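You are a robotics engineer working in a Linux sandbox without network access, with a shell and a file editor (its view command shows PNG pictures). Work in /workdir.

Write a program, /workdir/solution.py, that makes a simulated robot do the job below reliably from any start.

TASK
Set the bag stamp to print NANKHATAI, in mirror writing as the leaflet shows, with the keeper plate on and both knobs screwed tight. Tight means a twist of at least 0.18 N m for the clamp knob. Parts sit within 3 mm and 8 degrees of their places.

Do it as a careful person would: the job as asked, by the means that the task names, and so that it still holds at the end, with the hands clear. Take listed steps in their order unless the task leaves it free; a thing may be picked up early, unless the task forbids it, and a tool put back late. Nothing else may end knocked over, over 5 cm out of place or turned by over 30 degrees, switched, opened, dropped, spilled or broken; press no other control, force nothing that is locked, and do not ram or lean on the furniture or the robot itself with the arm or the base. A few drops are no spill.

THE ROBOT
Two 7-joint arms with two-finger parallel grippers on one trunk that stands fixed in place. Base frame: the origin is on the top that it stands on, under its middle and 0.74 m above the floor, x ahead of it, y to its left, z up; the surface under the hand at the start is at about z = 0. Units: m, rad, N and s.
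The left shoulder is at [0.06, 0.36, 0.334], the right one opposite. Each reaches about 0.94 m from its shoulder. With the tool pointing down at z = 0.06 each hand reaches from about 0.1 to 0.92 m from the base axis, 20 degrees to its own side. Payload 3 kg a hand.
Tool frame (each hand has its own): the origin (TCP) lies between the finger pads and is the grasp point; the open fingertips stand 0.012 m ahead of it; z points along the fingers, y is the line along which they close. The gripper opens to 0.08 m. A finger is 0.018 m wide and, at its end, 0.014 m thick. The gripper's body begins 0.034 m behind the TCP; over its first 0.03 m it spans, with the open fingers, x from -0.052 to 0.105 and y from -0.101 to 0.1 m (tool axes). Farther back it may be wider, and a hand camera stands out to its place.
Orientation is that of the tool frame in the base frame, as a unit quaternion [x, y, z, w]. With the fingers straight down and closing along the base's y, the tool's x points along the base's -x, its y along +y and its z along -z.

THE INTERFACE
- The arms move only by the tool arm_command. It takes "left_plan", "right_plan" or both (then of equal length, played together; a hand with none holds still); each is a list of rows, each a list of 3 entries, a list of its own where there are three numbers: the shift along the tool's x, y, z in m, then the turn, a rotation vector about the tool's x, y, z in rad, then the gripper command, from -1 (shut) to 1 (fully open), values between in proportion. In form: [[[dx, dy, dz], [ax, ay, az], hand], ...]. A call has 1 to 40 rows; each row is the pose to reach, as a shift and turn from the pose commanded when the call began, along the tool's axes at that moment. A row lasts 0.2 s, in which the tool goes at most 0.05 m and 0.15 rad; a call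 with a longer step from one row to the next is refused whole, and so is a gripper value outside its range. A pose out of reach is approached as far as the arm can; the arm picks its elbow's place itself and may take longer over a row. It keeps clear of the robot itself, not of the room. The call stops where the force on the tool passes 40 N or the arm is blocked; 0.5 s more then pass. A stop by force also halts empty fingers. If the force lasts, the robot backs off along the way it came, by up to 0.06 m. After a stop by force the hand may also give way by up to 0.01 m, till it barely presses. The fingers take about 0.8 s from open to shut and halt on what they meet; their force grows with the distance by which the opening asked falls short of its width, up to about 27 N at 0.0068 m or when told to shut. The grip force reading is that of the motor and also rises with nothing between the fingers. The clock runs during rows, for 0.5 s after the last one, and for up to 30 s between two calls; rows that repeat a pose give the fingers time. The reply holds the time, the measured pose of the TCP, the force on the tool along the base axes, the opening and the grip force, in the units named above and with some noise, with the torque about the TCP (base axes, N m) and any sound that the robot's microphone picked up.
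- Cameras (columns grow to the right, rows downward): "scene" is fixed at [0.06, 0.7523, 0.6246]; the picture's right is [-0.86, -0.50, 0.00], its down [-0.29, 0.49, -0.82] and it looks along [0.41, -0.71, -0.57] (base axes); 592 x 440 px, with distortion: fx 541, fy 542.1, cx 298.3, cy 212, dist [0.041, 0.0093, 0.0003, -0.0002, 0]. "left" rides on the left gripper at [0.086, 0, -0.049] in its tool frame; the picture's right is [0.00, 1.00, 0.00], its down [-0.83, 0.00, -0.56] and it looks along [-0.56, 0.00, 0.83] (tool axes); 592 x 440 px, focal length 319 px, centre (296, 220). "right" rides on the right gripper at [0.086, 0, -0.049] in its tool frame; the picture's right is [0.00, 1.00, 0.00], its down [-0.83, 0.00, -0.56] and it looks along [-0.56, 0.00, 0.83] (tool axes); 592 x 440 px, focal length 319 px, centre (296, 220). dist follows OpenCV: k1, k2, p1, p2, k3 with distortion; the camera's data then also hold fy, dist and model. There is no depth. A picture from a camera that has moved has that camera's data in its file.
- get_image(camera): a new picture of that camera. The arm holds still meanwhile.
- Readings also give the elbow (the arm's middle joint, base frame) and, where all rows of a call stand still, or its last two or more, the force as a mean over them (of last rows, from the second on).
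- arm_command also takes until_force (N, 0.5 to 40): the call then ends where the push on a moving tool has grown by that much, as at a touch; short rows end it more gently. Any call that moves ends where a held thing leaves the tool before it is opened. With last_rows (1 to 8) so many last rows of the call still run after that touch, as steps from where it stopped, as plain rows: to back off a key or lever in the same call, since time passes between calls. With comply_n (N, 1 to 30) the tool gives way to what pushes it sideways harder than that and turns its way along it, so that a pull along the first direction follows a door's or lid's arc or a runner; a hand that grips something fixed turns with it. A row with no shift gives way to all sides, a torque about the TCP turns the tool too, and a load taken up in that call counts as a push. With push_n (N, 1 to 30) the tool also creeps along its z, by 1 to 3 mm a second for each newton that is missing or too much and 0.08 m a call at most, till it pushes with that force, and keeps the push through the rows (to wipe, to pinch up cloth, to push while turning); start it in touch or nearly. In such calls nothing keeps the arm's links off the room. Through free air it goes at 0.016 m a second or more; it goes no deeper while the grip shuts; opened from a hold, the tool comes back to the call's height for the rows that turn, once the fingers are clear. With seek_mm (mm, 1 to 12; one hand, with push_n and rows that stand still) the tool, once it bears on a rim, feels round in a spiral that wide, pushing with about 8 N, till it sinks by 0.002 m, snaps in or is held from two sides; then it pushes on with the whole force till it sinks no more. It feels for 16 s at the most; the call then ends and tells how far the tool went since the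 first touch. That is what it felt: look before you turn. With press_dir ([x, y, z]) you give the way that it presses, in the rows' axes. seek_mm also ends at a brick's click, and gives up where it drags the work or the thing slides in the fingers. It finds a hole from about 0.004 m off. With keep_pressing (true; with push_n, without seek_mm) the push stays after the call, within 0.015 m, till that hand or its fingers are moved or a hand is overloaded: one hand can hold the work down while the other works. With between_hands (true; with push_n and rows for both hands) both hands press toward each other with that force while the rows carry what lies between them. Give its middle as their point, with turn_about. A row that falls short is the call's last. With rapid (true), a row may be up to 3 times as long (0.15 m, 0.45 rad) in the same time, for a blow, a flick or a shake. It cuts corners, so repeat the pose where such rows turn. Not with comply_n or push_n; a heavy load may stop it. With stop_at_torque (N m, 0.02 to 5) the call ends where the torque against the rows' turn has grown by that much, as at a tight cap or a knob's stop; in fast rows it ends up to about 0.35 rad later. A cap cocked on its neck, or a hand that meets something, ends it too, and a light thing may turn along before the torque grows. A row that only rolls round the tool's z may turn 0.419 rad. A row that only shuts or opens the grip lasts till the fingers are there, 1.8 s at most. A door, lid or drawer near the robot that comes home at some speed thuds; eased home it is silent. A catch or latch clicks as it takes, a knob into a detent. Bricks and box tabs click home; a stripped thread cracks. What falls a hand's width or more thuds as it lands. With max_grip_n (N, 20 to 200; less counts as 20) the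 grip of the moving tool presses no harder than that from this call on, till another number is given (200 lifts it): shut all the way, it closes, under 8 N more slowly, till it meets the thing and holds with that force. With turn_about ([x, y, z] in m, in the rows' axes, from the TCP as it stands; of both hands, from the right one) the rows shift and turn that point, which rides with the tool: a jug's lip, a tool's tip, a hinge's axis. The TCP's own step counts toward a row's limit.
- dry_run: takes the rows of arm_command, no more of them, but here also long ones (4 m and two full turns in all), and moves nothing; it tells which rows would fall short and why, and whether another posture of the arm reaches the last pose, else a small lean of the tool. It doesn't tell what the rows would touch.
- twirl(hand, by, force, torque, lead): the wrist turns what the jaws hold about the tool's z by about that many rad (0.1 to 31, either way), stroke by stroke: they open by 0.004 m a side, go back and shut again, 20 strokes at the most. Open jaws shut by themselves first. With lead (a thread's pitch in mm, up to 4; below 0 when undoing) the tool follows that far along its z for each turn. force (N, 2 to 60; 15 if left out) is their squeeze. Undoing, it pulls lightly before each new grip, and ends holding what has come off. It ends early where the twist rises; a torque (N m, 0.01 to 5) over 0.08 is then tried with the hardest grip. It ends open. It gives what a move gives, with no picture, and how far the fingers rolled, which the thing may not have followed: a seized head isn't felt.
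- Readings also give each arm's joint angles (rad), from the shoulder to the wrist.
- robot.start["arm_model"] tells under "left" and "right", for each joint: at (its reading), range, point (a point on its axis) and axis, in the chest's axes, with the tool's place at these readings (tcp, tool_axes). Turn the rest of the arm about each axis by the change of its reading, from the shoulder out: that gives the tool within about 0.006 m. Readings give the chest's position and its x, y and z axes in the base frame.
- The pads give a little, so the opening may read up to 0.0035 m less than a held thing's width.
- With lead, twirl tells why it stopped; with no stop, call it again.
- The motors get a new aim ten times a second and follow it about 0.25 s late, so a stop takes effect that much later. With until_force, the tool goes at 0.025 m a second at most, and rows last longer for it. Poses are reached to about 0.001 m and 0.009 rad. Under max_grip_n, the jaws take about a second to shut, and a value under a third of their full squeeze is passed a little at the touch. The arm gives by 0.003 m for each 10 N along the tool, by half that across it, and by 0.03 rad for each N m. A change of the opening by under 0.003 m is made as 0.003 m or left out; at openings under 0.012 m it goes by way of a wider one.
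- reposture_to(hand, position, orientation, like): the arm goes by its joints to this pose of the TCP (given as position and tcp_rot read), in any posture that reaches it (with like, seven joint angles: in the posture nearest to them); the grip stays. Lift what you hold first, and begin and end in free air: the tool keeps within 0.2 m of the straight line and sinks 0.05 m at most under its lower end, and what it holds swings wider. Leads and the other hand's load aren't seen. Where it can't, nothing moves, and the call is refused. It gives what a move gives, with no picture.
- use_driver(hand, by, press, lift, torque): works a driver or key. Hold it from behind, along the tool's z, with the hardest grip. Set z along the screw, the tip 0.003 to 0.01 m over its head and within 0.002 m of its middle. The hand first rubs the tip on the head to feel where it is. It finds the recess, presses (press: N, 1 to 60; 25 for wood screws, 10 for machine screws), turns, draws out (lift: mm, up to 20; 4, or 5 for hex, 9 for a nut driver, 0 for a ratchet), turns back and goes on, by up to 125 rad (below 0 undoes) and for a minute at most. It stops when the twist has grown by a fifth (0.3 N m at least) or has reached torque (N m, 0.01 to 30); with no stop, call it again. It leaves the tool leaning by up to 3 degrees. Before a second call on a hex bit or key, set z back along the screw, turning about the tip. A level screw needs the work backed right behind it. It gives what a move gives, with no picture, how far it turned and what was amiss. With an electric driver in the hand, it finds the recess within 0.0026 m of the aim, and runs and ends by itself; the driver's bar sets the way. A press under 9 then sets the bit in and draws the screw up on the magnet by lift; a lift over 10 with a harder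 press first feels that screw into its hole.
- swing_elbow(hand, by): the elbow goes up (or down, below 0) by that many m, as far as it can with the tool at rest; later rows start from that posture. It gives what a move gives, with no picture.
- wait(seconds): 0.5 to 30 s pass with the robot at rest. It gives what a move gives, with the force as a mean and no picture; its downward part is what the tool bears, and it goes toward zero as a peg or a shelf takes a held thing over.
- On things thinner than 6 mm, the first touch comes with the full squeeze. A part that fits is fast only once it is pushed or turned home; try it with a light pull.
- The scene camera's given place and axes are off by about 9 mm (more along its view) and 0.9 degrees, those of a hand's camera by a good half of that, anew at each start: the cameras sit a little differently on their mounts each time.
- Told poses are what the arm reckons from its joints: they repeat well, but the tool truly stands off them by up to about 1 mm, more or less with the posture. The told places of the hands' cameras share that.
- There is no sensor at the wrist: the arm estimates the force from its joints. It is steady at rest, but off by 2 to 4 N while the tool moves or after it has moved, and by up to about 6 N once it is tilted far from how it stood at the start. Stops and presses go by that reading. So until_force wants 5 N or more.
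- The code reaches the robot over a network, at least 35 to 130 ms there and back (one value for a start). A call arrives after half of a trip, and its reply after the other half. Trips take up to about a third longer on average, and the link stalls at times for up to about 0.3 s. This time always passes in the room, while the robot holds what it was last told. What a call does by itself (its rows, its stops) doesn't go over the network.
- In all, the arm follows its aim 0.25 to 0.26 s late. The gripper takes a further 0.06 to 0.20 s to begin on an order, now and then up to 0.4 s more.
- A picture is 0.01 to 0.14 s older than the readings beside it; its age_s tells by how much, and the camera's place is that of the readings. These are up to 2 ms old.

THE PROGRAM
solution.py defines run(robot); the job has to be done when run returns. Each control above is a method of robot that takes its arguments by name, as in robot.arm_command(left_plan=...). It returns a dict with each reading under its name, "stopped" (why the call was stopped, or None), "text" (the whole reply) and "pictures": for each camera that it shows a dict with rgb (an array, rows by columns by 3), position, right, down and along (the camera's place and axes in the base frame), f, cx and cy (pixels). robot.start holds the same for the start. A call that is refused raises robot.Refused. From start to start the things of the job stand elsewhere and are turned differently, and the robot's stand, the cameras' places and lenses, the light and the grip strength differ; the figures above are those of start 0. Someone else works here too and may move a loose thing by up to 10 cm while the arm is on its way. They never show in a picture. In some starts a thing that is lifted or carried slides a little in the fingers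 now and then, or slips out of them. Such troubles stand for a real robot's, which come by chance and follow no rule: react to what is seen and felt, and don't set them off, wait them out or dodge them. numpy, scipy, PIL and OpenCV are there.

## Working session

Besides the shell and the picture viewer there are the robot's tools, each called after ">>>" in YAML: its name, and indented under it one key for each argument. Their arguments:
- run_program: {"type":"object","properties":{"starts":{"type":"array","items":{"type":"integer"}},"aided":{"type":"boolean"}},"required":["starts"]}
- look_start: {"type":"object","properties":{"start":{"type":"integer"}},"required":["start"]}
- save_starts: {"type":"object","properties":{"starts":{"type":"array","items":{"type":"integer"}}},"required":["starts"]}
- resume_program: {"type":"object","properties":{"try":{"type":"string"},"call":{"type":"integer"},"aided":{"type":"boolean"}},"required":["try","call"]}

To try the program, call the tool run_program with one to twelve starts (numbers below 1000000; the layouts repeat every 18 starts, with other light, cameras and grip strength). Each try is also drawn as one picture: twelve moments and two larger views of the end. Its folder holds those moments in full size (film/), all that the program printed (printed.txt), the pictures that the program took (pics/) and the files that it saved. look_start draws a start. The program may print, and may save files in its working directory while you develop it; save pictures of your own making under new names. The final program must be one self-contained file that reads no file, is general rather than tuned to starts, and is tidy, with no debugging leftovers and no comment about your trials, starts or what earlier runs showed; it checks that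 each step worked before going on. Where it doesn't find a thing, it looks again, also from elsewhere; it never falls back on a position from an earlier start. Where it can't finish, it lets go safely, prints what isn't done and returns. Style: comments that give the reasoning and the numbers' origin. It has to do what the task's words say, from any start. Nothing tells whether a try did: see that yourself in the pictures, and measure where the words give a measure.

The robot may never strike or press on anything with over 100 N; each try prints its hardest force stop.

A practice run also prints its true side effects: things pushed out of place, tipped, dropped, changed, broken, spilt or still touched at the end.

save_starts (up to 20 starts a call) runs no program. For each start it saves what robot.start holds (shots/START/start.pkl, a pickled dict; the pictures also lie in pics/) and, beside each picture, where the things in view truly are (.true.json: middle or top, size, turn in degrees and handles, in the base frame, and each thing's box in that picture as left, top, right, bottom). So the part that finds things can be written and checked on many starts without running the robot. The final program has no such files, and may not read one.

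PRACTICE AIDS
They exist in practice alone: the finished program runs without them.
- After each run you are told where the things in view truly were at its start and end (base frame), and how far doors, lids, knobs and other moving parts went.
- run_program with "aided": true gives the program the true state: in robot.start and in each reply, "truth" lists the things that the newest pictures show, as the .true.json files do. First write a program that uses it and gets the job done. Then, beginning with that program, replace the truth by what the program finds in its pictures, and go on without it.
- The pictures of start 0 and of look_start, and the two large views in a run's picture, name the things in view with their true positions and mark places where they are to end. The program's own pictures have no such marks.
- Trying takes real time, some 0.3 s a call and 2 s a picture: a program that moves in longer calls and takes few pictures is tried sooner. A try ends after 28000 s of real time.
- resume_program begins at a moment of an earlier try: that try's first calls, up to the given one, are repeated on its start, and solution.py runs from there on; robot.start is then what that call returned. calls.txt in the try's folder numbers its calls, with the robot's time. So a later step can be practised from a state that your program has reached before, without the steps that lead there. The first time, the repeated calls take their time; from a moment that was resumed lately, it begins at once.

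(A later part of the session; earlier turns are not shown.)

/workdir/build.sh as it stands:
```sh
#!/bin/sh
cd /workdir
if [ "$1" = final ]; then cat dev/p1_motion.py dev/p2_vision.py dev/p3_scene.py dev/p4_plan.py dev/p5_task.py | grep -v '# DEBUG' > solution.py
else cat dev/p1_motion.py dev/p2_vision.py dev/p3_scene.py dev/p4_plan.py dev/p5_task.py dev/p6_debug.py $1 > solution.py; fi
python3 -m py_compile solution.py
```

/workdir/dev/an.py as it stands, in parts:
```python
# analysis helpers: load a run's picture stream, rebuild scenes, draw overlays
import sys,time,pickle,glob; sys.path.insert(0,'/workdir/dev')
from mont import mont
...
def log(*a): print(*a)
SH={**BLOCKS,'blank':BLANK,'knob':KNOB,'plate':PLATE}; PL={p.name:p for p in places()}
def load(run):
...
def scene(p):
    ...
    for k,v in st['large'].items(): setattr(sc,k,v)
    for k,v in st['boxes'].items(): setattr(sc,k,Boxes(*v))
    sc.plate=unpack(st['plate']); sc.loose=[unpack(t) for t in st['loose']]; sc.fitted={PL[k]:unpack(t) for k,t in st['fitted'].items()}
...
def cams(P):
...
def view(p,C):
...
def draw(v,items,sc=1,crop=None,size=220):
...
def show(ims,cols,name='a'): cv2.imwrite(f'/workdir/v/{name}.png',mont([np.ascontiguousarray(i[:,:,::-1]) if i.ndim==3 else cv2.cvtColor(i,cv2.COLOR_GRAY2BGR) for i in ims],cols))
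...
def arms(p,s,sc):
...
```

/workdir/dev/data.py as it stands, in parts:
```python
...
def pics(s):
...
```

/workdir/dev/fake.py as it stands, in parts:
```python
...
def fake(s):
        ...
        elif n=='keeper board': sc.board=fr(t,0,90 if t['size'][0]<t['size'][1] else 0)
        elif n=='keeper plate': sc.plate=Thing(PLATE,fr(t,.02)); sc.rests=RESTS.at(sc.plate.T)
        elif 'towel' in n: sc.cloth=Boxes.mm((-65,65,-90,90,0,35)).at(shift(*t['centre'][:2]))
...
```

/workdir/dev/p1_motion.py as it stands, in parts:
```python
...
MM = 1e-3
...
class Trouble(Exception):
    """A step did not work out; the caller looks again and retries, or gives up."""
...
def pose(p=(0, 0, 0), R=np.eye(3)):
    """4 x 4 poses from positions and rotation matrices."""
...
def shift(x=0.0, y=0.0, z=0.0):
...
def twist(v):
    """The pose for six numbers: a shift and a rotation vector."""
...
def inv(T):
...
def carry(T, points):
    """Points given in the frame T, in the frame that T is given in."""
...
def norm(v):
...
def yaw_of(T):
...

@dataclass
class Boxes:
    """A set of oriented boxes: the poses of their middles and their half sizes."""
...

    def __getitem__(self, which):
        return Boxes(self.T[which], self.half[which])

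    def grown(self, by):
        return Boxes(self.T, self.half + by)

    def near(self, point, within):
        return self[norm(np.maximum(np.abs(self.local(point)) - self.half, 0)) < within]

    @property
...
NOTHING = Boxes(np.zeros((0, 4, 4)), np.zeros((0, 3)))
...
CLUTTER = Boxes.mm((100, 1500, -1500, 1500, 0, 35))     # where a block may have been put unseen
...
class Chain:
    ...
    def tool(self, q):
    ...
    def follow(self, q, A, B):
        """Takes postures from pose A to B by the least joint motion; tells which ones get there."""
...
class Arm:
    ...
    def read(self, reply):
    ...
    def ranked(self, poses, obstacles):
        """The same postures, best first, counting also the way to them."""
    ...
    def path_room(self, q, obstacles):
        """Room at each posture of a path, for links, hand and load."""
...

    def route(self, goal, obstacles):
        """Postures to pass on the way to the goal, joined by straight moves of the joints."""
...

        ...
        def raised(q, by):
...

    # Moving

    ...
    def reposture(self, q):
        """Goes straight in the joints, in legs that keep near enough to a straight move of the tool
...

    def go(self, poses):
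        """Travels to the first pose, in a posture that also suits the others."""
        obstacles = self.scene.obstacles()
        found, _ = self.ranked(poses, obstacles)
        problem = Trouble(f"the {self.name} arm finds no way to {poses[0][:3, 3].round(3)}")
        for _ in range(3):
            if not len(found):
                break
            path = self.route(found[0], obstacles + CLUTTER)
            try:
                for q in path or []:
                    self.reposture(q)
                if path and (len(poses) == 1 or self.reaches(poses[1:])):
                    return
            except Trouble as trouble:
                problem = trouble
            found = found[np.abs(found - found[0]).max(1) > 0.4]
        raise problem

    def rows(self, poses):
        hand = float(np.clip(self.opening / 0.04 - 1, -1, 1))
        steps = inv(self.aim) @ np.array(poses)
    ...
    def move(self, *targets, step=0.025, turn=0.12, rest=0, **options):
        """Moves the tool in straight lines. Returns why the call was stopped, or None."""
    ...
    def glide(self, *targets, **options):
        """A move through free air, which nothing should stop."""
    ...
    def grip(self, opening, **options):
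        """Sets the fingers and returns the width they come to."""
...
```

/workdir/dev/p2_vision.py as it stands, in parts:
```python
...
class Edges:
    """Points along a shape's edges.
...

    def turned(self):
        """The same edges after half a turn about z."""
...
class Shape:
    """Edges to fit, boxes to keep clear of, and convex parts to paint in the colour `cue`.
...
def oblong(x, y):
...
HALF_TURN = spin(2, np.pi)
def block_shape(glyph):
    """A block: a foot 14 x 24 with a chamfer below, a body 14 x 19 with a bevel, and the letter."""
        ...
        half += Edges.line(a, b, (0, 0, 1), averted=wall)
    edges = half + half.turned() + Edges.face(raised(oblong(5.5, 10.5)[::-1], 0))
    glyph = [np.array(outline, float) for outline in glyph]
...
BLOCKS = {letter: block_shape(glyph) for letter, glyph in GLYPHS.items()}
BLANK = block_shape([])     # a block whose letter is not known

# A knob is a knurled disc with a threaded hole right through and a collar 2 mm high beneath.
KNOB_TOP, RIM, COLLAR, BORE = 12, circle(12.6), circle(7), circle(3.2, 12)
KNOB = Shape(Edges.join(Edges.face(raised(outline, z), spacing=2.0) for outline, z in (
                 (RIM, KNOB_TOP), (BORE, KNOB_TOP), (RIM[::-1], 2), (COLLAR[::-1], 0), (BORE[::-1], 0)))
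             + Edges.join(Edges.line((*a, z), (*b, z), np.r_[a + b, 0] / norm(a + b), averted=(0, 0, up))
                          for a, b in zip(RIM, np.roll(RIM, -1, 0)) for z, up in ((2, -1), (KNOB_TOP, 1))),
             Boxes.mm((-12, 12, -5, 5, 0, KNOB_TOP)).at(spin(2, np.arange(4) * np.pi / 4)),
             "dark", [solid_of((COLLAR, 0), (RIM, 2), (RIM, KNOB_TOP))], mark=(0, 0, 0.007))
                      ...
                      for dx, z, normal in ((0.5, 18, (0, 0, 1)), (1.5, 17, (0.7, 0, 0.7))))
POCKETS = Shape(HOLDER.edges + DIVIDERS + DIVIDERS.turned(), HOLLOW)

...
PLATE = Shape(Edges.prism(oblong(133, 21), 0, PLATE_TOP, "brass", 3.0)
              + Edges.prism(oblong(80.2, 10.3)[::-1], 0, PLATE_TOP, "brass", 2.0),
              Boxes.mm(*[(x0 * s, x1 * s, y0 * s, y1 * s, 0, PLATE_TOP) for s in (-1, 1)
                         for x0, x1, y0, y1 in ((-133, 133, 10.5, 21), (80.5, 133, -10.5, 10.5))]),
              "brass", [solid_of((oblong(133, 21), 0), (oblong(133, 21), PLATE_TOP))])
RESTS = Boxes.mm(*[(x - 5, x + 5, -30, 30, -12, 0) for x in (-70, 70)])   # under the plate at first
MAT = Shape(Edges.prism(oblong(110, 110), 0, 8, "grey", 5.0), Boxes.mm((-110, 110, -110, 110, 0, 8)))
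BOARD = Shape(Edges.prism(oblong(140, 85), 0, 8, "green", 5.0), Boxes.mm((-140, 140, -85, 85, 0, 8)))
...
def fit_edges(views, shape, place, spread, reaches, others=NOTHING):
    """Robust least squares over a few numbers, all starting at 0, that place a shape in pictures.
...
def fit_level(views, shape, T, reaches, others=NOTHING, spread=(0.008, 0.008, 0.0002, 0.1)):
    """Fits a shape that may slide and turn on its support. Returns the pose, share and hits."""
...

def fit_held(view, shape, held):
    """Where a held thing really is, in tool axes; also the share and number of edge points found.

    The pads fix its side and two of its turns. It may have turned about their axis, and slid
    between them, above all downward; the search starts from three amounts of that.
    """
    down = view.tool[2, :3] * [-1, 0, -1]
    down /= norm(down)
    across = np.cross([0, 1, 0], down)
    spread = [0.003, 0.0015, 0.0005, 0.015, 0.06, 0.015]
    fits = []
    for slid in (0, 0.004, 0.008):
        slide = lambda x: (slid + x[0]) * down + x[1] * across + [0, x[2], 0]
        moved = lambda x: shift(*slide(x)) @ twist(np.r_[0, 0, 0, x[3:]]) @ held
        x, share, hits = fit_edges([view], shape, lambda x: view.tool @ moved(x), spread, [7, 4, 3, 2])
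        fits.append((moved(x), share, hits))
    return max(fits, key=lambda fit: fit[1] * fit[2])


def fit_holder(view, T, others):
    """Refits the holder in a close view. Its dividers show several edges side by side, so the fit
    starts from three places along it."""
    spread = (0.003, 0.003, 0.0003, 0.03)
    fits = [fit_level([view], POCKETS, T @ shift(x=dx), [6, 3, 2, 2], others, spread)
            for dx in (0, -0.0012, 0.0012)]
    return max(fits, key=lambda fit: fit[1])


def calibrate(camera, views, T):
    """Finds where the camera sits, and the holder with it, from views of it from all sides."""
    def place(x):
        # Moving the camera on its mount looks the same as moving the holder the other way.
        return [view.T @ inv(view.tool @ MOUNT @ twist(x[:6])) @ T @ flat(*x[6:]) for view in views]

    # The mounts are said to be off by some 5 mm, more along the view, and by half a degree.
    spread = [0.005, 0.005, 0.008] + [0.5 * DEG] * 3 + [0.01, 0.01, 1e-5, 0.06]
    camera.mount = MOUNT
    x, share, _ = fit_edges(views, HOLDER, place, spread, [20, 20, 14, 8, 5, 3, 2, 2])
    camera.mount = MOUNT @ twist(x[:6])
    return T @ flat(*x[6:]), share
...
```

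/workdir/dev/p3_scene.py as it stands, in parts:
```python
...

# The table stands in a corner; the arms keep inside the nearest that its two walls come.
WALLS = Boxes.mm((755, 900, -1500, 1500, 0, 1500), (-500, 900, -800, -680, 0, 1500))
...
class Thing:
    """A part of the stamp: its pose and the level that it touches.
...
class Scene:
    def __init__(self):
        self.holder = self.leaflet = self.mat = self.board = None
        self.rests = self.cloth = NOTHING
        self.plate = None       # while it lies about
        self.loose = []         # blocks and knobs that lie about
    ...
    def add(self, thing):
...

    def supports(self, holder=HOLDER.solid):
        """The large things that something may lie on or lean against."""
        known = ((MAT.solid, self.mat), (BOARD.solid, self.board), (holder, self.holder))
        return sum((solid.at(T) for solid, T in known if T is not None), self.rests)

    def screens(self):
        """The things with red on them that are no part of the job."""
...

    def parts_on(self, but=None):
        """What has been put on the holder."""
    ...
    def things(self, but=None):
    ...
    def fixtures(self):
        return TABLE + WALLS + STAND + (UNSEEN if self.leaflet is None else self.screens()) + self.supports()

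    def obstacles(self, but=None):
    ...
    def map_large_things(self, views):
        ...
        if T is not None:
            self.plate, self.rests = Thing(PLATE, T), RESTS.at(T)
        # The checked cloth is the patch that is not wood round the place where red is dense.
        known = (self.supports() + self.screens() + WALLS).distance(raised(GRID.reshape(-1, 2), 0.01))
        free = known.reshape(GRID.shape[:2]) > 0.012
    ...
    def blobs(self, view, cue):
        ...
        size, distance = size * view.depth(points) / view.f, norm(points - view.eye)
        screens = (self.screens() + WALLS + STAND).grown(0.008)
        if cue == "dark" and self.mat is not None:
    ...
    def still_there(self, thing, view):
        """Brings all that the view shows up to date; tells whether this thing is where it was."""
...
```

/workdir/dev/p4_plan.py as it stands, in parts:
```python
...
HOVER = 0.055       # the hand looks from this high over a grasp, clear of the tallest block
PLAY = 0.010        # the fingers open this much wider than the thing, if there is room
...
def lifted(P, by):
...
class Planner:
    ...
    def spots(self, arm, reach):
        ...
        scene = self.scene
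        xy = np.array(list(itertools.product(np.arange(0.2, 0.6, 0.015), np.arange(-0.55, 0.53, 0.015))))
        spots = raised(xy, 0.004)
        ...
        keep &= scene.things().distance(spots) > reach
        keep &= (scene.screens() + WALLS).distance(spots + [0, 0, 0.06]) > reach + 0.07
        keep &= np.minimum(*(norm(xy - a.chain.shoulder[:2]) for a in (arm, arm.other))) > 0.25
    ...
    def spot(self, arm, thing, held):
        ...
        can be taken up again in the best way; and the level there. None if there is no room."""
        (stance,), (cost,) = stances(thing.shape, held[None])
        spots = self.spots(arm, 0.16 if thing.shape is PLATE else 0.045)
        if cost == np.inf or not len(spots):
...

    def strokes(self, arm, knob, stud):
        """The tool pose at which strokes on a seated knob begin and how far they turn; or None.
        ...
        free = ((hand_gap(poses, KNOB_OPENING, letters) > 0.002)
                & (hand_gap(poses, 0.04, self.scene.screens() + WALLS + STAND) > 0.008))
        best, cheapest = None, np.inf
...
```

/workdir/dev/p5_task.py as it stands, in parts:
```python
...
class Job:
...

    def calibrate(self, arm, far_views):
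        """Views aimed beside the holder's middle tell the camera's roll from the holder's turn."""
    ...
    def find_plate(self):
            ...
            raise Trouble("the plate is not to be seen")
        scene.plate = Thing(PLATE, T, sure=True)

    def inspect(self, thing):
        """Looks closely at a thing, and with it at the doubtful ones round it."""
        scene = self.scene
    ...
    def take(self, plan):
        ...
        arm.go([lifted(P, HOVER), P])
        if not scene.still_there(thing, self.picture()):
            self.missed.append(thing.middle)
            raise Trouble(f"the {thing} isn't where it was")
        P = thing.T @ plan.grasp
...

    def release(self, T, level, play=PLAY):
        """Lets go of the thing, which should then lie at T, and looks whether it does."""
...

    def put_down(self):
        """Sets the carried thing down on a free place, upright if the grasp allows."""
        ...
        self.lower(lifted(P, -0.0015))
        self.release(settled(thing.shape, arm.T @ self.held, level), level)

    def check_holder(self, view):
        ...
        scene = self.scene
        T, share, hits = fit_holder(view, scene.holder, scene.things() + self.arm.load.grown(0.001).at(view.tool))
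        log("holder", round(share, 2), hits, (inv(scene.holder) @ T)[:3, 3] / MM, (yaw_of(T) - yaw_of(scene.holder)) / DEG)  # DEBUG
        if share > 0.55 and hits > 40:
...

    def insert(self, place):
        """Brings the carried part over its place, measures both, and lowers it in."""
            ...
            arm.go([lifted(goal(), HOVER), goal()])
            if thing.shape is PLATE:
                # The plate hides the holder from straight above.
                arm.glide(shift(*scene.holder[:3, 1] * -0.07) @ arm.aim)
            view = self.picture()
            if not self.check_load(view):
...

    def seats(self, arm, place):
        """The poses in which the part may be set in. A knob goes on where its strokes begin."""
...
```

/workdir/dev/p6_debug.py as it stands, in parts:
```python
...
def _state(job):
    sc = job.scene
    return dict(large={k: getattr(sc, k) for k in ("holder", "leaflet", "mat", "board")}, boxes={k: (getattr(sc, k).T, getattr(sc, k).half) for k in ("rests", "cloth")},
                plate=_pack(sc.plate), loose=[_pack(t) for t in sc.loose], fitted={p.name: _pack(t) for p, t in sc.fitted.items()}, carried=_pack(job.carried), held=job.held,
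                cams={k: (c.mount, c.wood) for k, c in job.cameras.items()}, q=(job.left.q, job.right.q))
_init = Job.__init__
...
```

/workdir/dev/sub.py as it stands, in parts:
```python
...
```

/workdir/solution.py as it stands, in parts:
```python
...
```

View /workdir/v/a.png

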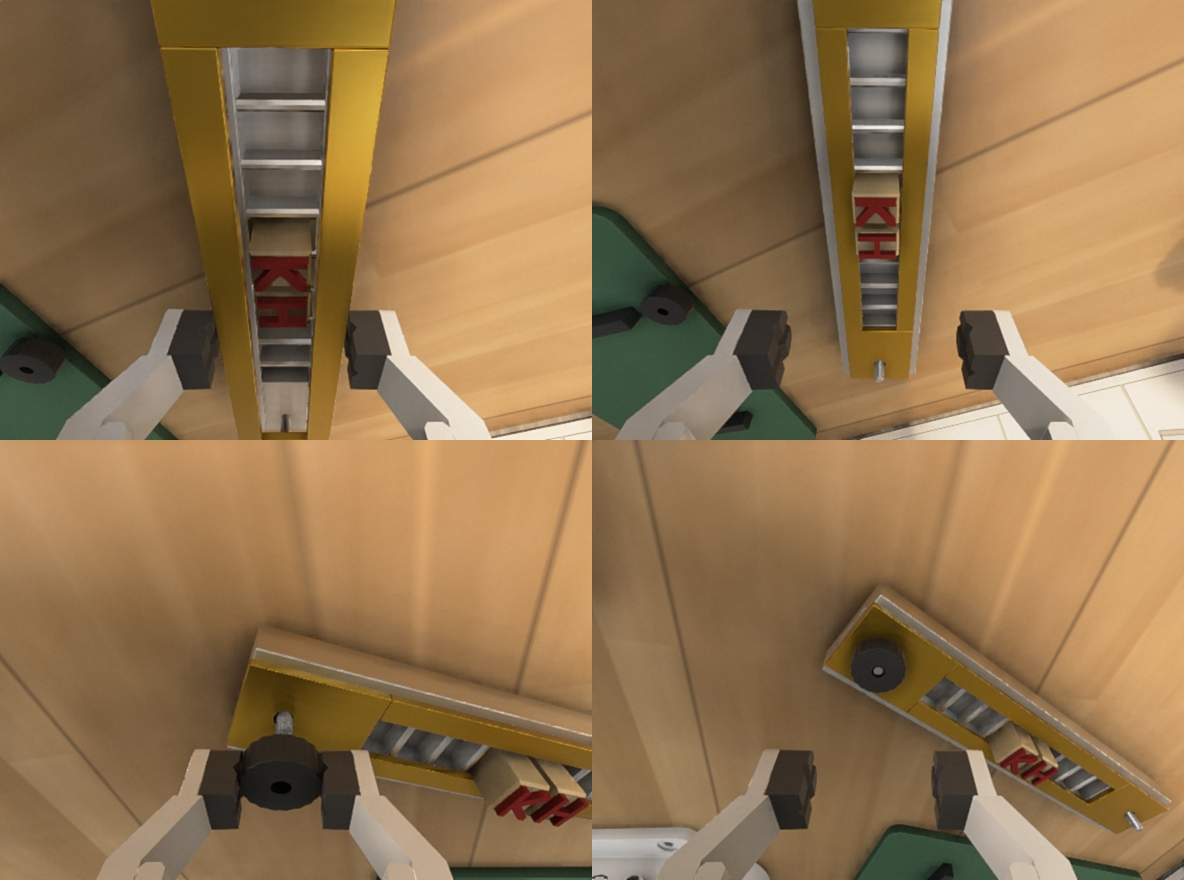

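```bash
cd /workdir; export OMP_NUM_THREADS=1; python3 - <<'E'
import sys; sys.path.insert(0,'/workdir/dev')
from sub import *
cut(2,'    def turned(self):','@dataclass\nclass Shape','''    def __getitem__(self, which):
        return Edges(*(values[which] for values in vars(self).values()))

    def at(self, T):
        directions = (v @ T[:3, :3].T for v in (self.along, self.normal, self.averted))
        return Edges(carry(T, self.points), *directions, self.cue)


''')
sub(2,'half + half.turned() +','half + half.at(HALF_TURN) +')
sub(2,'DIVIDERS + DIVIDERS.turned(), HOLLOW','DIVIDERS + DIVIDERS.at(HALF_TURN), HOLLOW')
sub(2,'''BLANK = block_shape([])     # a block whose letter is not known
''','''BLANK = block_shape([])     # a block whose letter is not known
BEVEL = Edges.face(raised(oblong(6, 8.5), BODY_TOP))    # its upper edge, which only shows close up
''')
cut(2,'def fit_held(','def calibrate(','''def fit_held(view, shape, held):
    """Where a held thing really is, in tool axes; also the share and number of edge points found.

    The pads fix its side and two of its turns. It may have turned about their axis and slid between
    them, above all downward. One view tells little along the line of sight, so the thing is taken
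    to sit as before unless a fit that lets it slide is clearly better.
    """
    down = view.tool[2, :3] * [-1, 0, -1]
    down /= norm(down)
    across = np.cross([0, 1, 0], down)
    if shape.cue == "cream":
        shape = replace(shape, edges=shape.edges + BEVEL)
    reaches = [16, 10, 6, 4, 3] if shape is PLATE else [6, 4, 3, 2]     # the plate comes very close

    def fit(slid, tilted, spread):
        def moved(x):
            slide = (slid + x[0]) * down + x[1] * across + [0, x[2], 0]
            return shift(*slide) @ twist(np.r_[0, 0, 0, x[3:] + [0, tilted, 0]]) @ held

        x, share, hits = fit_edges([view], shape, lambda x: view.tool @ moved(x), spread, reaches)
        return moved(x), share, hits

    quality = lambda found: found[1] * found[2]
    stayed = fit(0, 0, [0.0005, 0.0003, 0.0007, 0.015, 0.005, 0.015])
    slid = max((fit(by, tilt * DEG, [0.003, 0.002, 0.0007, 0.015, 0.06, 0.015])
                for by in (0, 0.003, 0.006, 0.009) for tilt in (0, -4, 4)), key=quality)
    return slid if quality(slid) > 1.25 * quality(stayed) else stayed


def fit_holder(view, shape, T, others):
    """Refits the holder in a close view. Its dividers show several edges side by side, so the fit
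    starts from several places along it."""
    spread = (0.003, 0.003, 0.0003, 0.03)
    fits = [fit_level([view], shape, T @ shift(x=dx * MM), reaches, others, spread)
            for dx, reaches in ((0, [14, 8, 4, 2, 2]), *[(dx, [5, 3, 2, 2]) for dx in (0, -1.2, 1.2, -2.5, 2.5)])]
    return max(fits, key=lambda fit: fit[1] * fit[2])


''')
cut(3,'# The table stands in a corner','STAND =','')
sub(3,'''    def supports(self, holder=HOLDER.solid):
''','''    def stamp(self):
        """The holder's shape with the edges of the letters and the plate that are on it."""
        edges, solid = POCKETS.edges, HOLLOW
        for thing in self.fitted.values():
            edges += thing.shape.edges[thing.shape.edges.cue != ""].at(thing.T)
            solid += thing.solid
        return Shape(edges, solid)

    def walls(self):
        """The table stands in a corner. The wall ahead may be anywhere behind the leaflet's stand."""
        ahead = 650 if self.leaflet is None else self.leaflet[0, 3] / MM + 190
        return Boxes.mm((ahead, 900, -1500, 1500, 0, 1500), (-500, 900, -800, -680, 0, 1500))

    def supports(self, holder=HOLDER.solid):
''')
sub(3,'''        return TABLE + WALLS + STAND + (UNSEEN if self.leaflet is None else self.screens()) + self.supports()
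''','''        return TABLE + self.upright_things() + self.supports() + (UNSEEN if self.leaflet is None else NOTHING)
''')
sub(3,'''    def parts_on(self''','''    def upright_things(self):
        return self.screens() + self.walls() + STAND

    def parts_on(self''')
sub(3,'(self.supports() + self.screens() + WALLS).distance','(self.supports() + self.upright_things()).distance')
sub(3,'(self.screens() + WALLS + STAND).grown','self.upright_things().grown')
sub(4,'(scene.screens() + WALLS).distance','(scene.screens() + scene.walls()).distance')
sub(4,'self.scene.screens() + WALLS + STAND','self.scene.upright_things()')
sub(4,'np.arange(-0.55, 0.53, 0.015)','np.arange(-0.55, 0.5, 0.015)')
sub(5,'''        T, share, hits = fit_holder(view, scene.holder, scene.things() + self.arm.load.grown(0.001).at(view.tool))
''','''        others = sum((thing.solid for thing in scene.loose), self.arm.load.grown(0.001).at(view.tool))
        T, share, hits = fit_holder(view, scene.stamp(), scene.holder, others)
''')
E
grep -n "WALLS" dev/p[1-5]_[mvspt]*.py; cat > dev/t38.py <<'E'
exec(open('/workdir/dev/an.py').read().split("if __name__")[0])
E=[]
for run in sys.argv[1:]:
    P=load(run); C=cams(P); print(run)
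    for i,p in enumerate(P[:-1]):
        st=p['state']
        if p['label']!='insert' or st['carried'][0] in('plate','knob'): continue
        v=view(p,C); sc=scene(p); sh=SH[st['carried'][0]]; t0=time.time()
        held,s1,h1=fit_held(v,sh,st['held']); T=v.tool@held
        H,s2,h2=fit_holder(v,sc.stamp(),sc.holder,sh.solid.at(T).grown(.001))
        c=carry(T,[0,0,.0155]); tr=min([t for t in p['truth'] if 'block' in t['name']],key=lambda t:norm(c-t['centre']))
        th=[t for t in p['truth'] if 'holder' in t['name']]
        R=v.tool[:3,:3]*[1,1,-1]; eb=(c-tr['centre'])@R*1e3; eh=((H[:3,3]-th[0]['centre'])@R*1e3)[:2]
        E.append((eb[0],eh[0],eb[0]-eh[0],np.arccos(T[2,2])/DEG-tr['tilt']))
        if abs(E[-1][2])>1.1 or abs(E[-1][3])>1.6: print(i,st['carried'][0],'blk',eb.round(1),'tilt %.1f/%s'%(np.arccos(T[2,2])/DEG,tr['tilt']),round(s1,2),h1,'holder',eh.round(1),round(s2,2),h2,'first'*(P[i-1]['label']=='take'),'%.1fs'%(time.time()-t0))
print(len(E),np.sqrt(np.mean(np.square(E),0)))
E
python3 dev/t38.py 011_start2 011_start0 011_start7 011_start5
```

```text
011_start2
011_start0
67 T blk [ 0.   0.6 -0.3] tilt 0.1/2 0.85 62 holder [1.4 0.2] 0.87 201  0.1s
69 T blk [ 0.1 -0.  -0.2] tilt 0.3/2 0.88 64 holder [ 1.  -0.2] 0.87 204  0.1s
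78 A blk [ 0.5 -0.1  0.1] tilt 2.8/3 0.93 56 holder [-0.6 -0.2] 0.91 127 first 0.1s
81 I blk [ 1.1  0.5 -0.1] tilt 2.2/0 0.97 65 holder [2.2 0.8] 0.89 141 first 0.2s
82 I blk [ 1.   0.4 -0.4] tilt 0.2/2 0.94 63 holder [3.2 0.9] 0.89 141  0.2s
83 I blk [ 0.4  0.7 -0.8] tilt 4.0/6 0.99 66 holder [4.2 0.7] 0.89 147  0.2s
84 I blk [ 1.1  0.6 -0.3] tilt 5.3/7 0.99 68 holder [4.6 0.7] 0.89 149  0.2s
85 I blk [ 1.   0.4 -0.1] tilt 2.1/5 0.99 69 holder [3.9 0.6] 0.88 148  0.2s
91 I blk [ 2.3 -0.1  1. ] tilt 0.1/4 0.93 27 holder [ 1.8 -0.2] 0.92 127  0.1s
92 I blk [2.1 0.3 0.7] tilt 0.1/5 0.93 27 holder [2.  0.8] 0.92 123  0.2s
93 I blk [ 1.7 -0.4  0.7] tilt 0.1/5 0.86 25 holder [1.6 0.5] 0.93 127  0.1s
94 I blk [ 1.8 -0.4  0.6] tilt 0.2/5 0.9 26 holder [1.5 0.5] 0.93 127  0.2s
011_start7
32 N blk [-0.   0.4 -0.3] tilt 0.2/0 0.99 66 holder [ 1.4 -0.2] 0.91 156 first 0.1s
46 N blk [ 0.2 -0.5 -0.3] tilt 0.1/0 0.93 56 holder [-1.  -0.4] 0.83 188 first 0.1s
68 I blk [ 0.4 -0.5 -0.7] tilt 0.2/0 0.95 37 holder [-0.9 -0. ] 0.9 124 first 0.2s
71 I blk [ 1.3 -0.4  0. ] tilt 1.4/4 0.85 33 holder [ 0.5 -0.2] 0.95 124  0.2s
72 I blk [ 0.7 -0.1  0. ] tilt 0.9/4 0.82 32 holder [ 0.3 -0.1] 0.95 122  0.2s
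88 I blk [-0.  -0.5 -0.1] tilt 1.9/4 0.82 32 holder [ 0.5 -0.3] 0.92 121  0.2s
90 I blk [ 1.6 -0.   1.1] tilt 0.0/4 0.69 27 holder [ 0.6 -0.3] 0.9 118  0.2s
91 I blk [ 0.9 -0.2  0.4] tilt 0.2/4 0.77 30 holder [ 0.6 -0.3] 0.94 122  0.2s
011_start5
47 H blk [ 1.  -0.7 -0.9] tilt 1.2/1 0.94 59 holder [ 2.4 -0.5] 0.85 159 first 0.1s
56 T blk [-0.3  0.1  0.2] tilt 0.2/2 0.91 68 holder [ 0.5 -0.2] 0.91 202  0.2s
57 T blk [-0.9  0.6 -0.6] tilt 2.7/4 0.91 67 holder [ 1.4 -0.3] 0.9 194  0.1s
58 T blk [-0.5  0.3 -0.8] tilt 0.2/1 0.91 67 holder [1.2 0.2] 0.9 198  0.1s
59 T blk [-0.2  0.3 -0.7] tilt 0.0/1 0.91 67 holder [1.  0.2] 0.83 184  0.1s
76 [0.83 1.33 1.04 1.56]
```

```bash
cd /workdir; export OMP_NUM_THREADS=1; cat > dev/t39.py <<'E'
exec(open('/workdir/dev/an.py').read().split("if __name__")[0])
ims=[]
for run,i in (('011_start0',84),('011_start5',47),('011_start0',93)):
    P=load(run); C=cams(P); p=P[i]; st=p['state']
    v=view(p,C); sc=scene(p); sh=SH[st['carried'][0]]
    held,s1,h1=fit_held(v,sh,st['held']); T=v.tool@held
    H,s2,h2=fit_holder(v,sc.stamp(),sc.holder,sh.solid.at(T).grown(.001))
    print([(t['centre'],t['yaw']) for t in p['truth'] if 'holder' in t['name']],H[:3,3]*1e3,yaw_of(H)/DEG,v.tool[:3,3]*1e3,np.arcsin(v.tool[2,0])/DEG)
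    im=draw(v,[(sh,T,(0,255,255)),(sc.stamp(),H,(0,255,0))],3); ims.append(im[:1200,590:1190])
show(ims,3)
E
python3 dev/t39.py
```

```text
[([0.303, -0.104, 0.017], 152.0)] [ 302.32 -104.68   -0.52] -28.110424002738476 [234.8  -68.07  87.87] -16.048098860887766
[([0.309, 0.037, 0.017], 41.0)] [309.74  38.32  -0.47] -138.99711541454369 [313.63  41.07  87.76] -3.1234883139650544
[([0.303, -0.105, 0.017], 152.0)] [ 303.07 -104.51   -0.56] -28.053779109326133 [236.29 -69.03  86.65] -4.532404263437021
```

View /workdir/v/a.png

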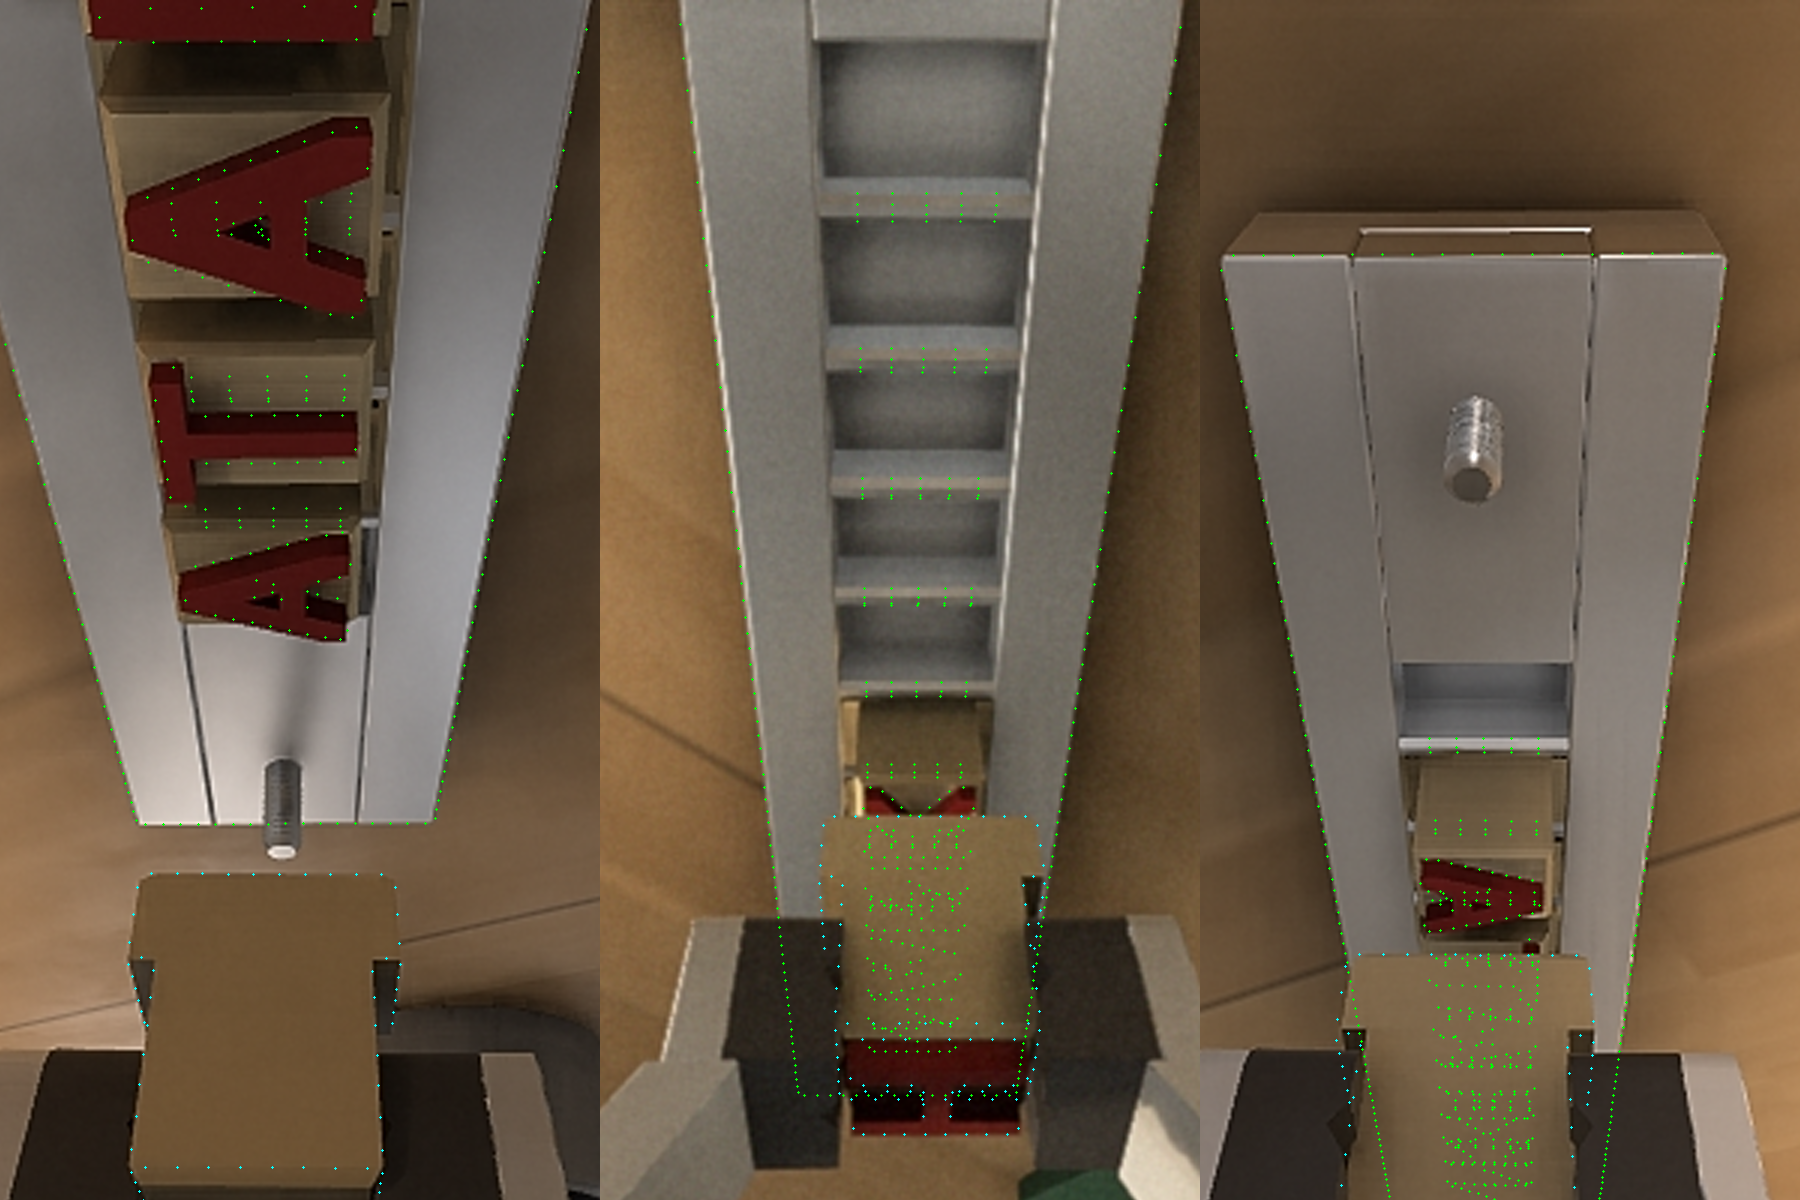

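```bash
cd /workdir; export OMP_NUM_THREADS=1; python3 - <<'E'
import sys; sys.path.insert(0,'/workdir/dev')
from sub import *
cut(1,'    def route(self, goal, obstacles):','    # Moving','''    def route(self, goal, obstacles, wander):
        """Postures to pass on the way to the goal, joined by straight moves of the joints; or None."""
        ends = np.array([self.q, goal])
        end_room, end_points = self.path_room(ends, obstacles), self.chain.tool(ends)[:, :3, 3]

        def free(a, b):
            # 20 mm of room are asked on the way, less only where an end itself has less.
            q = np.linspace(a, b, int(np.abs(b - a).max() / 0.03) + 2)
            away = norm(self.chain.tool(q)[:, None, :3, 3] - end_points)
            asked = np.minimum((end_room - 0.002 + 0.15 * away).min(1), 0.02)
            return (self.path_room(q, obstacles) >= asked).all()

        def moved(q, point):
            T = self.chain.tool(q)
            (there,), (followed,) = self.chain.follow(q[None], T, pose(point, T[:3, :3]))
            return there if followed else q

        def shortened(path):
            k = next((k for k in range(len(path) - 1, 1, -1) if free(path[0], path[k])), 1)
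            return path[k:k + 1] + (shortened(path[k:]) if k < len(path) - 1 else [])

        if free(self.q, goal):
            return [goal]
        # A straight move of the joints makes the tool sag, so the way is drawn up to a level line.
        for by, ahead in itertools.product((0.01, 0.05, 0.1, 0.17), (0, 0.06)):
            out = np.outer([0, 0.7, 1, 0.7, 0], [ahead, 0, 0]) + [0, 0, by]
            path = [self.q, *map(moved, np.linspace(*ends, 5), np.linspace(*end_points, 5) + out), goal]
            if all(map(free, path, path[1:])):
                return shortened(path)
        # Failing that, two trees of random postures grow from the ends until they meet.
        random = np.random.default_rng(0)
        trees = [[[end]] + [[end, up] for up in (moved(end, point + [0, 0, by]) for by in (0.05, 0.12))
                            if free(end, up)] for end, point in zip(ends, end_points)]
        for attempt in range(300 if wander else 0):
            mine, theirs = trees[attempt % 2], trees[1 - attempt % 2]
            part = random.uniform()
            wish = self.q + part * (goal - self.q) + random.normal(0, 0.5, 7)
            wish = moved(np.clip(wish, self.chain.low + 0.1, self.chain.high - 0.1),
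                         np.array([1 - part, part]) @ end_points + random.normal([0, 0, 0.1], 0.06))
            branch = min(mine, key=lambda path: norm(path[-1] - wish))
            if free(branch[-1], wish):
                mine.append(branch + [wish])
                meets = min(theirs, key=lambda path: norm(path[-1] - wish))
                if free(wish, meets[-1]):
                    return shortened((mine[-1] + meets[::-1])[::-1 if attempt % 2 else 1])
        return None

''')
cut(1,'    def go(self, poses):','    def rows(','''    def go(self, poses):
        """Travels to the first pose, in a posture that also suits the others."""
        obstacles = self.scene.obstacles()
        found, goals = self.ranked(poses, obstacles)[0], []
        while len(found) and len(goals) < 3:
            goals.append(found[0])
            found = found[np.abs(found - found[0]).max(1) > 0.4]
        problem = Trouble(f"the {self.name} arm finds no way to {poses[0][:3, 3].round(3)}")
        for wander in (False, True):
            for k, goal in enumerate(goals):
                path = goal is not None and self.route(goal, obstacles + CLUTTER, wander)
                if path:
                    log("route", k, wander, len(path)) if k or wander else 0  # DEBUG
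                    goals[k] = None
                    for q in path:
                        self.reposture(q)
                    if len(poses) == 1 or self.reaches(poses[1:]):
                        return
        raise problem

''')
sub(1,'''        problem = Trouble(f"the {self.name} arm finds no way to {poses[0][:3, 3].round(3)}")
''','')
sub(1,'        raise problem\n','''        raise Trouble(f"the {self.name} arm finds no way to {poses[0][:3, 3].round(3)}")\n''')
sub(2,'''    fits = [fit_level([view], shape, T @ shift(x=dx * MM), reaches, others, spread)''','''    fits = [fit_level([view], shape, T @ shift(dx * MM, 0, -T[2, 3]), reaches, others, spread)''')
cut(5,'    def release(self, T','    def put_down','''    def release(self, T, play):
        """Lets go of the thing, which should then lie at T, and returns a view of it."""
        arm, thing = self.arm, self.carried
        arm.grip(arm.width + play)
        self.carried, arm.load = None, NOTHING
        thing.T, thing.level = T, lowest(T, thing.shape.corners)
        thing.leans, thing.sure, thing.looks = False, False, 0
        self.scene.add(thing)
        self.rise()
        return self.picture()

    def check_lying(self, thing, view):
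        thing.sure = self.scene.still_there(thing, view)
        if not thing.sure:
            self.missed.append(thing.middle)
        return thing.sure

''')
sub(5,'''        self.release(settled(thing.shape, arm.T @ self.held, level), level)
''','''        self.check_lying(thing, self.release(settled(thing.shape, arm.T @ self.held, level), PLAY))
''')
sub(5,'''        if not scene.still_there(thing, self.picture()):
            self.missed.append(thing.middle)
''','''        if not self.check_lying(thing, self.picture()):
''')
cut(5,'    def insert(self, place):','    def seats(','''    def press_in(self, P):
        """Lowers the carried part to the tool pose P. Returns how far above that it has stopped.

        The arm is too stiff to slide down a chamfer, so where the part stops on a rim, the hand
        feels round for the hole; the plate may stop twice, on the letters and on the studs.
        """
        arm = self.arm
        above, before = self.lower(lifted(P, -0.001)) - 0.001, np.inf
        while 0.0025 < above < min(before - 0.0015, 0.025):
            arm.move(arm.aim, rest=2, push_n=8, seek_mm=4, press_dir=(-arm.aim[2, :3]).tolist())
            arm.aim, before, above = arm.T, above, arm.T[2, 3] - P[2, 3]
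            log("seek", (inv(P) @ arm.T)[:3, 3] / MM)  # DEBUG
        return above

    def insert(self, place):
        """Brings the carried part over its place, measures both, and lowers it in."""
        arm, thing, scene = self.arm, self.carried, self.scene
        for _ in range(3):
            seats = self.seats(arm, place)
            k = self.planner.seat(arm, thing, seats, self.held)
            if k is None:
                break
            seat = inv(scene.holder) @ seats[k]
            goal = lambda: scene.holder @ seat @ inv(self.held)
            arm.go([lifted(goal(), HOVER), goal()])
            view = self.picture()
            if not self.check_load(view):
                break
            if not self.check_holder(view):
                self.find_holder()
                continue
            P = goal()
            arm.glide(lifted(P, HOVER), lifted(P, 0.04))
            if self.press_in(P) < place.jam:
                # Feeling for the hole may have dragged the holder along.
                scene.holder = shift(*(arm.T - P)[:2, 3]) @ scene.holder
                view = self.release(scene.holder @ seat, 0.008)
                self.check_holder(view)
                thing.T = scene.holder @ seat
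                return self.check_lying(thing, view)
            print(f"{place.name} did not go in")
            self.rise()
        raise Trouble(f"{place.name} won't go in with this grasp")

''')
sub(4,'''        (stance,), (cost,) = stances(thing.shape, held[None])
''','''        if thing.shape is PLATE:
            return self.on_rests(arm, thing, held)
        (stance,), (cost,) = stances(thing.shape, held[None])
''')
sub(4,'spots = self.spots(arm, 0.16 if thing.shape is PLATE else 0.045)','spots = self.spots(arm, 0.045)')
sub(4,'''    def strokes(self''','''    def on_rests(self, arm, plate, held):
        """The same for the plate, which goes back on its rests."""
        T = self.scene.plate_home
        k = self.seat(arm, plate, [T, T @ HALF_TURN], held)
        return None if k is None else ((T, T @ HALF_TURN)[k] @ inv(held), T[2, 3])

    def strokes(self''')
sub(3,'''        self.holder = self.leaflet = self.mat = self.board = None
        self.rests = self.cloth = NOTHING
''','''        self.holder = self.leaflet = self.mat = self.board = self.plate_home = None     # poses
        self.cloth = NOTHING
''')
sub(3,'''        known = ((MAT.solid, self.mat), (BOARD.solid, self.board), (holder, self.holder))
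        return sum((solid.at(T) for solid, T in known if T is not None), self.rests)
''','''        known = ((MAT.solid, self.mat), (BOARD.solid, self.board), (RESTS, self.plate_home), (holder, self.holder))
        return sum((solid.at(T) for solid, T in known if T is not None), NOTHING)
''')
sub(3,'self.plate, self.rests = Thing(PLATE, T), RESTS.at(T)','self.plate, self.plate_home = Thing(PLATE, T), T')
sub(5,'''        scene.plate = Thing(PLATE, T, sure=True)
''','''        scene.plate = Thing(PLATE, T, sure=True)
        if scene.plate_home is None:
            scene.plate_home = T
''')
sub(6,'''("holder", "leaflet", "mat", "board")''','''("holder", "leaflet", "mat", "board", "plate_home")''')
sub(6,'''for k in ("rests", "cloth")''','''for k in ("cloth",)''')
sub(6,'''q=(job.left.q, job.right.q))''','''q=(job.left.q, job.right.q), call=_D["calls"], arm=job.arm.name, tight=[p.name for p in job.tight], width=getattr(job, "width", 0), openings=(job.left.opening, job.right.opening))''')
E
cat > dev/resume.py <<'E'
# python3 dev/resume.py RUN PIC : builds solution.py so that it goes on from the state saved with that picture; prints the call number
import sys,pickle,base64,subprocess
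run,i=sys.argv[1],int(sys.argv[2]); out=[]
with open(f'/workdir/runs/{run}/pics.pkl','rb') as f:
    for _ in range(i+1): p=pickle.load(f)
st=p['state']
open('/workdir/dev/_res.py','w').write(f'''
import base64
_ST = pickle.loads(base64.b64decode({base64.b64encode(pickle.dumps(st))!r}))
def _survey(job):
    sc, st = job.scene, _ST; SH = {{**BLOCKS, "blank": BLANK, "knob": KNOB, "plate": PLATE}}; PL = {{p.name: p for p in job.places}}
    un = lambda t: t and Thing(SH[t[0]], *t[1:])
    for k, v in st["large"].items(): setattr(sc, k, v)
    sc.cloth = Boxes(*st["boxes"]["cloth"])
    if "rests" in st["boxes"]: R = st["boxes"]["rests"][0]; sc.plate_home = pose(R[:, :3, 3].mean(0) + [0, 0, .006], R[0, :3, :3])
    sc.plate = un(st["plate"]); sc.loose = [un(t) for t in st["loose"]]; sc.fitted = {{PL[k]: un(t) for k, t in st["fitted"].items()}}
    job.tight = [PL[k] for k in st.get("tight", [])]
    for k, (m, w) in st["cams"].items(): job.cameras[k].mount, job.cameras[k].wood = m, w
    job.arm = job.left if {p['arm']!r} == "left" else job.right
    for a in (job.left, job.right): a.opening = a.width
    if st["carried"]:
        job.carried = un(st["carried"]); job.width = job.arm.width; job.arm.opening = 0; job.hold(st["held"])
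    _D["seen"] = 1; _D["last"] = []
Job.survey = _survey
''')
subprocess.run(['/workdir/build.sh','dev/_res.py']+sys.argv[3:])
line=[l for l in open(f'/workdir/runs/{run}/log.txt') if f' pic {i} ' in l][0]; print(line.strip())
E
sed -i 's/dev\/p6_debug.py \$1/dev\/p6_debug.py $@/' build.sh; sed -i "s/for k,v in st\['boxes'\].items(): setattr(sc,k,Boxes(\*v))/sc.cloth=Boxes(*st['boxes']['cloth'])/" dev/an.py; sed -i 's/; sc.rests=RESTS.at(sc.plate.T)/; sc.plate_home=sc.plate.T/' dev/fake.py
python3 dev/resume.py 011_start2 66; python3 - <<'E'
exec(open('/workdir/dev/an.py').read().split("if __name__")[0])
for run,s in (('011_start5',5),('011_start2',2),('011_start0',0)):
  P=load(run); out=[]
  for i,p in enumerate(P[:-1]):
    if p['label']=='take' and P[i+1]['label']=='insert' and i<80:
        sc=scene(P[i+1]); L,R=arms(p,s,sc); a=L if p['arm']=='left' else R; k=int(a is R); a.opening=a.width=0.019
        t=time.time(); r=a.route(P[i+1]['state']['q'][k],sc.obstacles()+CLUTTER,False); out.append((i,r and len(r),round(time.time()-t,1)))
  print(out)
E
```

```text
[416 576s] pic 66 look right
[(29, 2, 0.1), (32, 2, 0.0), (35, 1, 0.0), (43, 2, 0.0), (46, 2, 0.1), (51, 1, 0.0), (54, 2, 0.1), (63, 1, 0.0), (70, 1, 0.0), (73, 1, 0.0), (78, None, 0.2)]
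[(25, 1, 0.0), (28, 1, 0.0), (31, 1, 0.0), (34, 1, 0.0), (37, 1, 0.0), (40, 2, 0.1), (43, 2, 0.0), (60, 2, 0.1), (63, 2, 0.1), (68, 1, 0.0)]
[(27, 1, 0.0), (34, 2, 0.0), (53, 1, 0.0), (56, 1, 0.0), (59, 1, 0.0), (62, 1, 0.0), (65, 2, 0.1), (74, 1, 0.0), (77, None, 0.1)]
```

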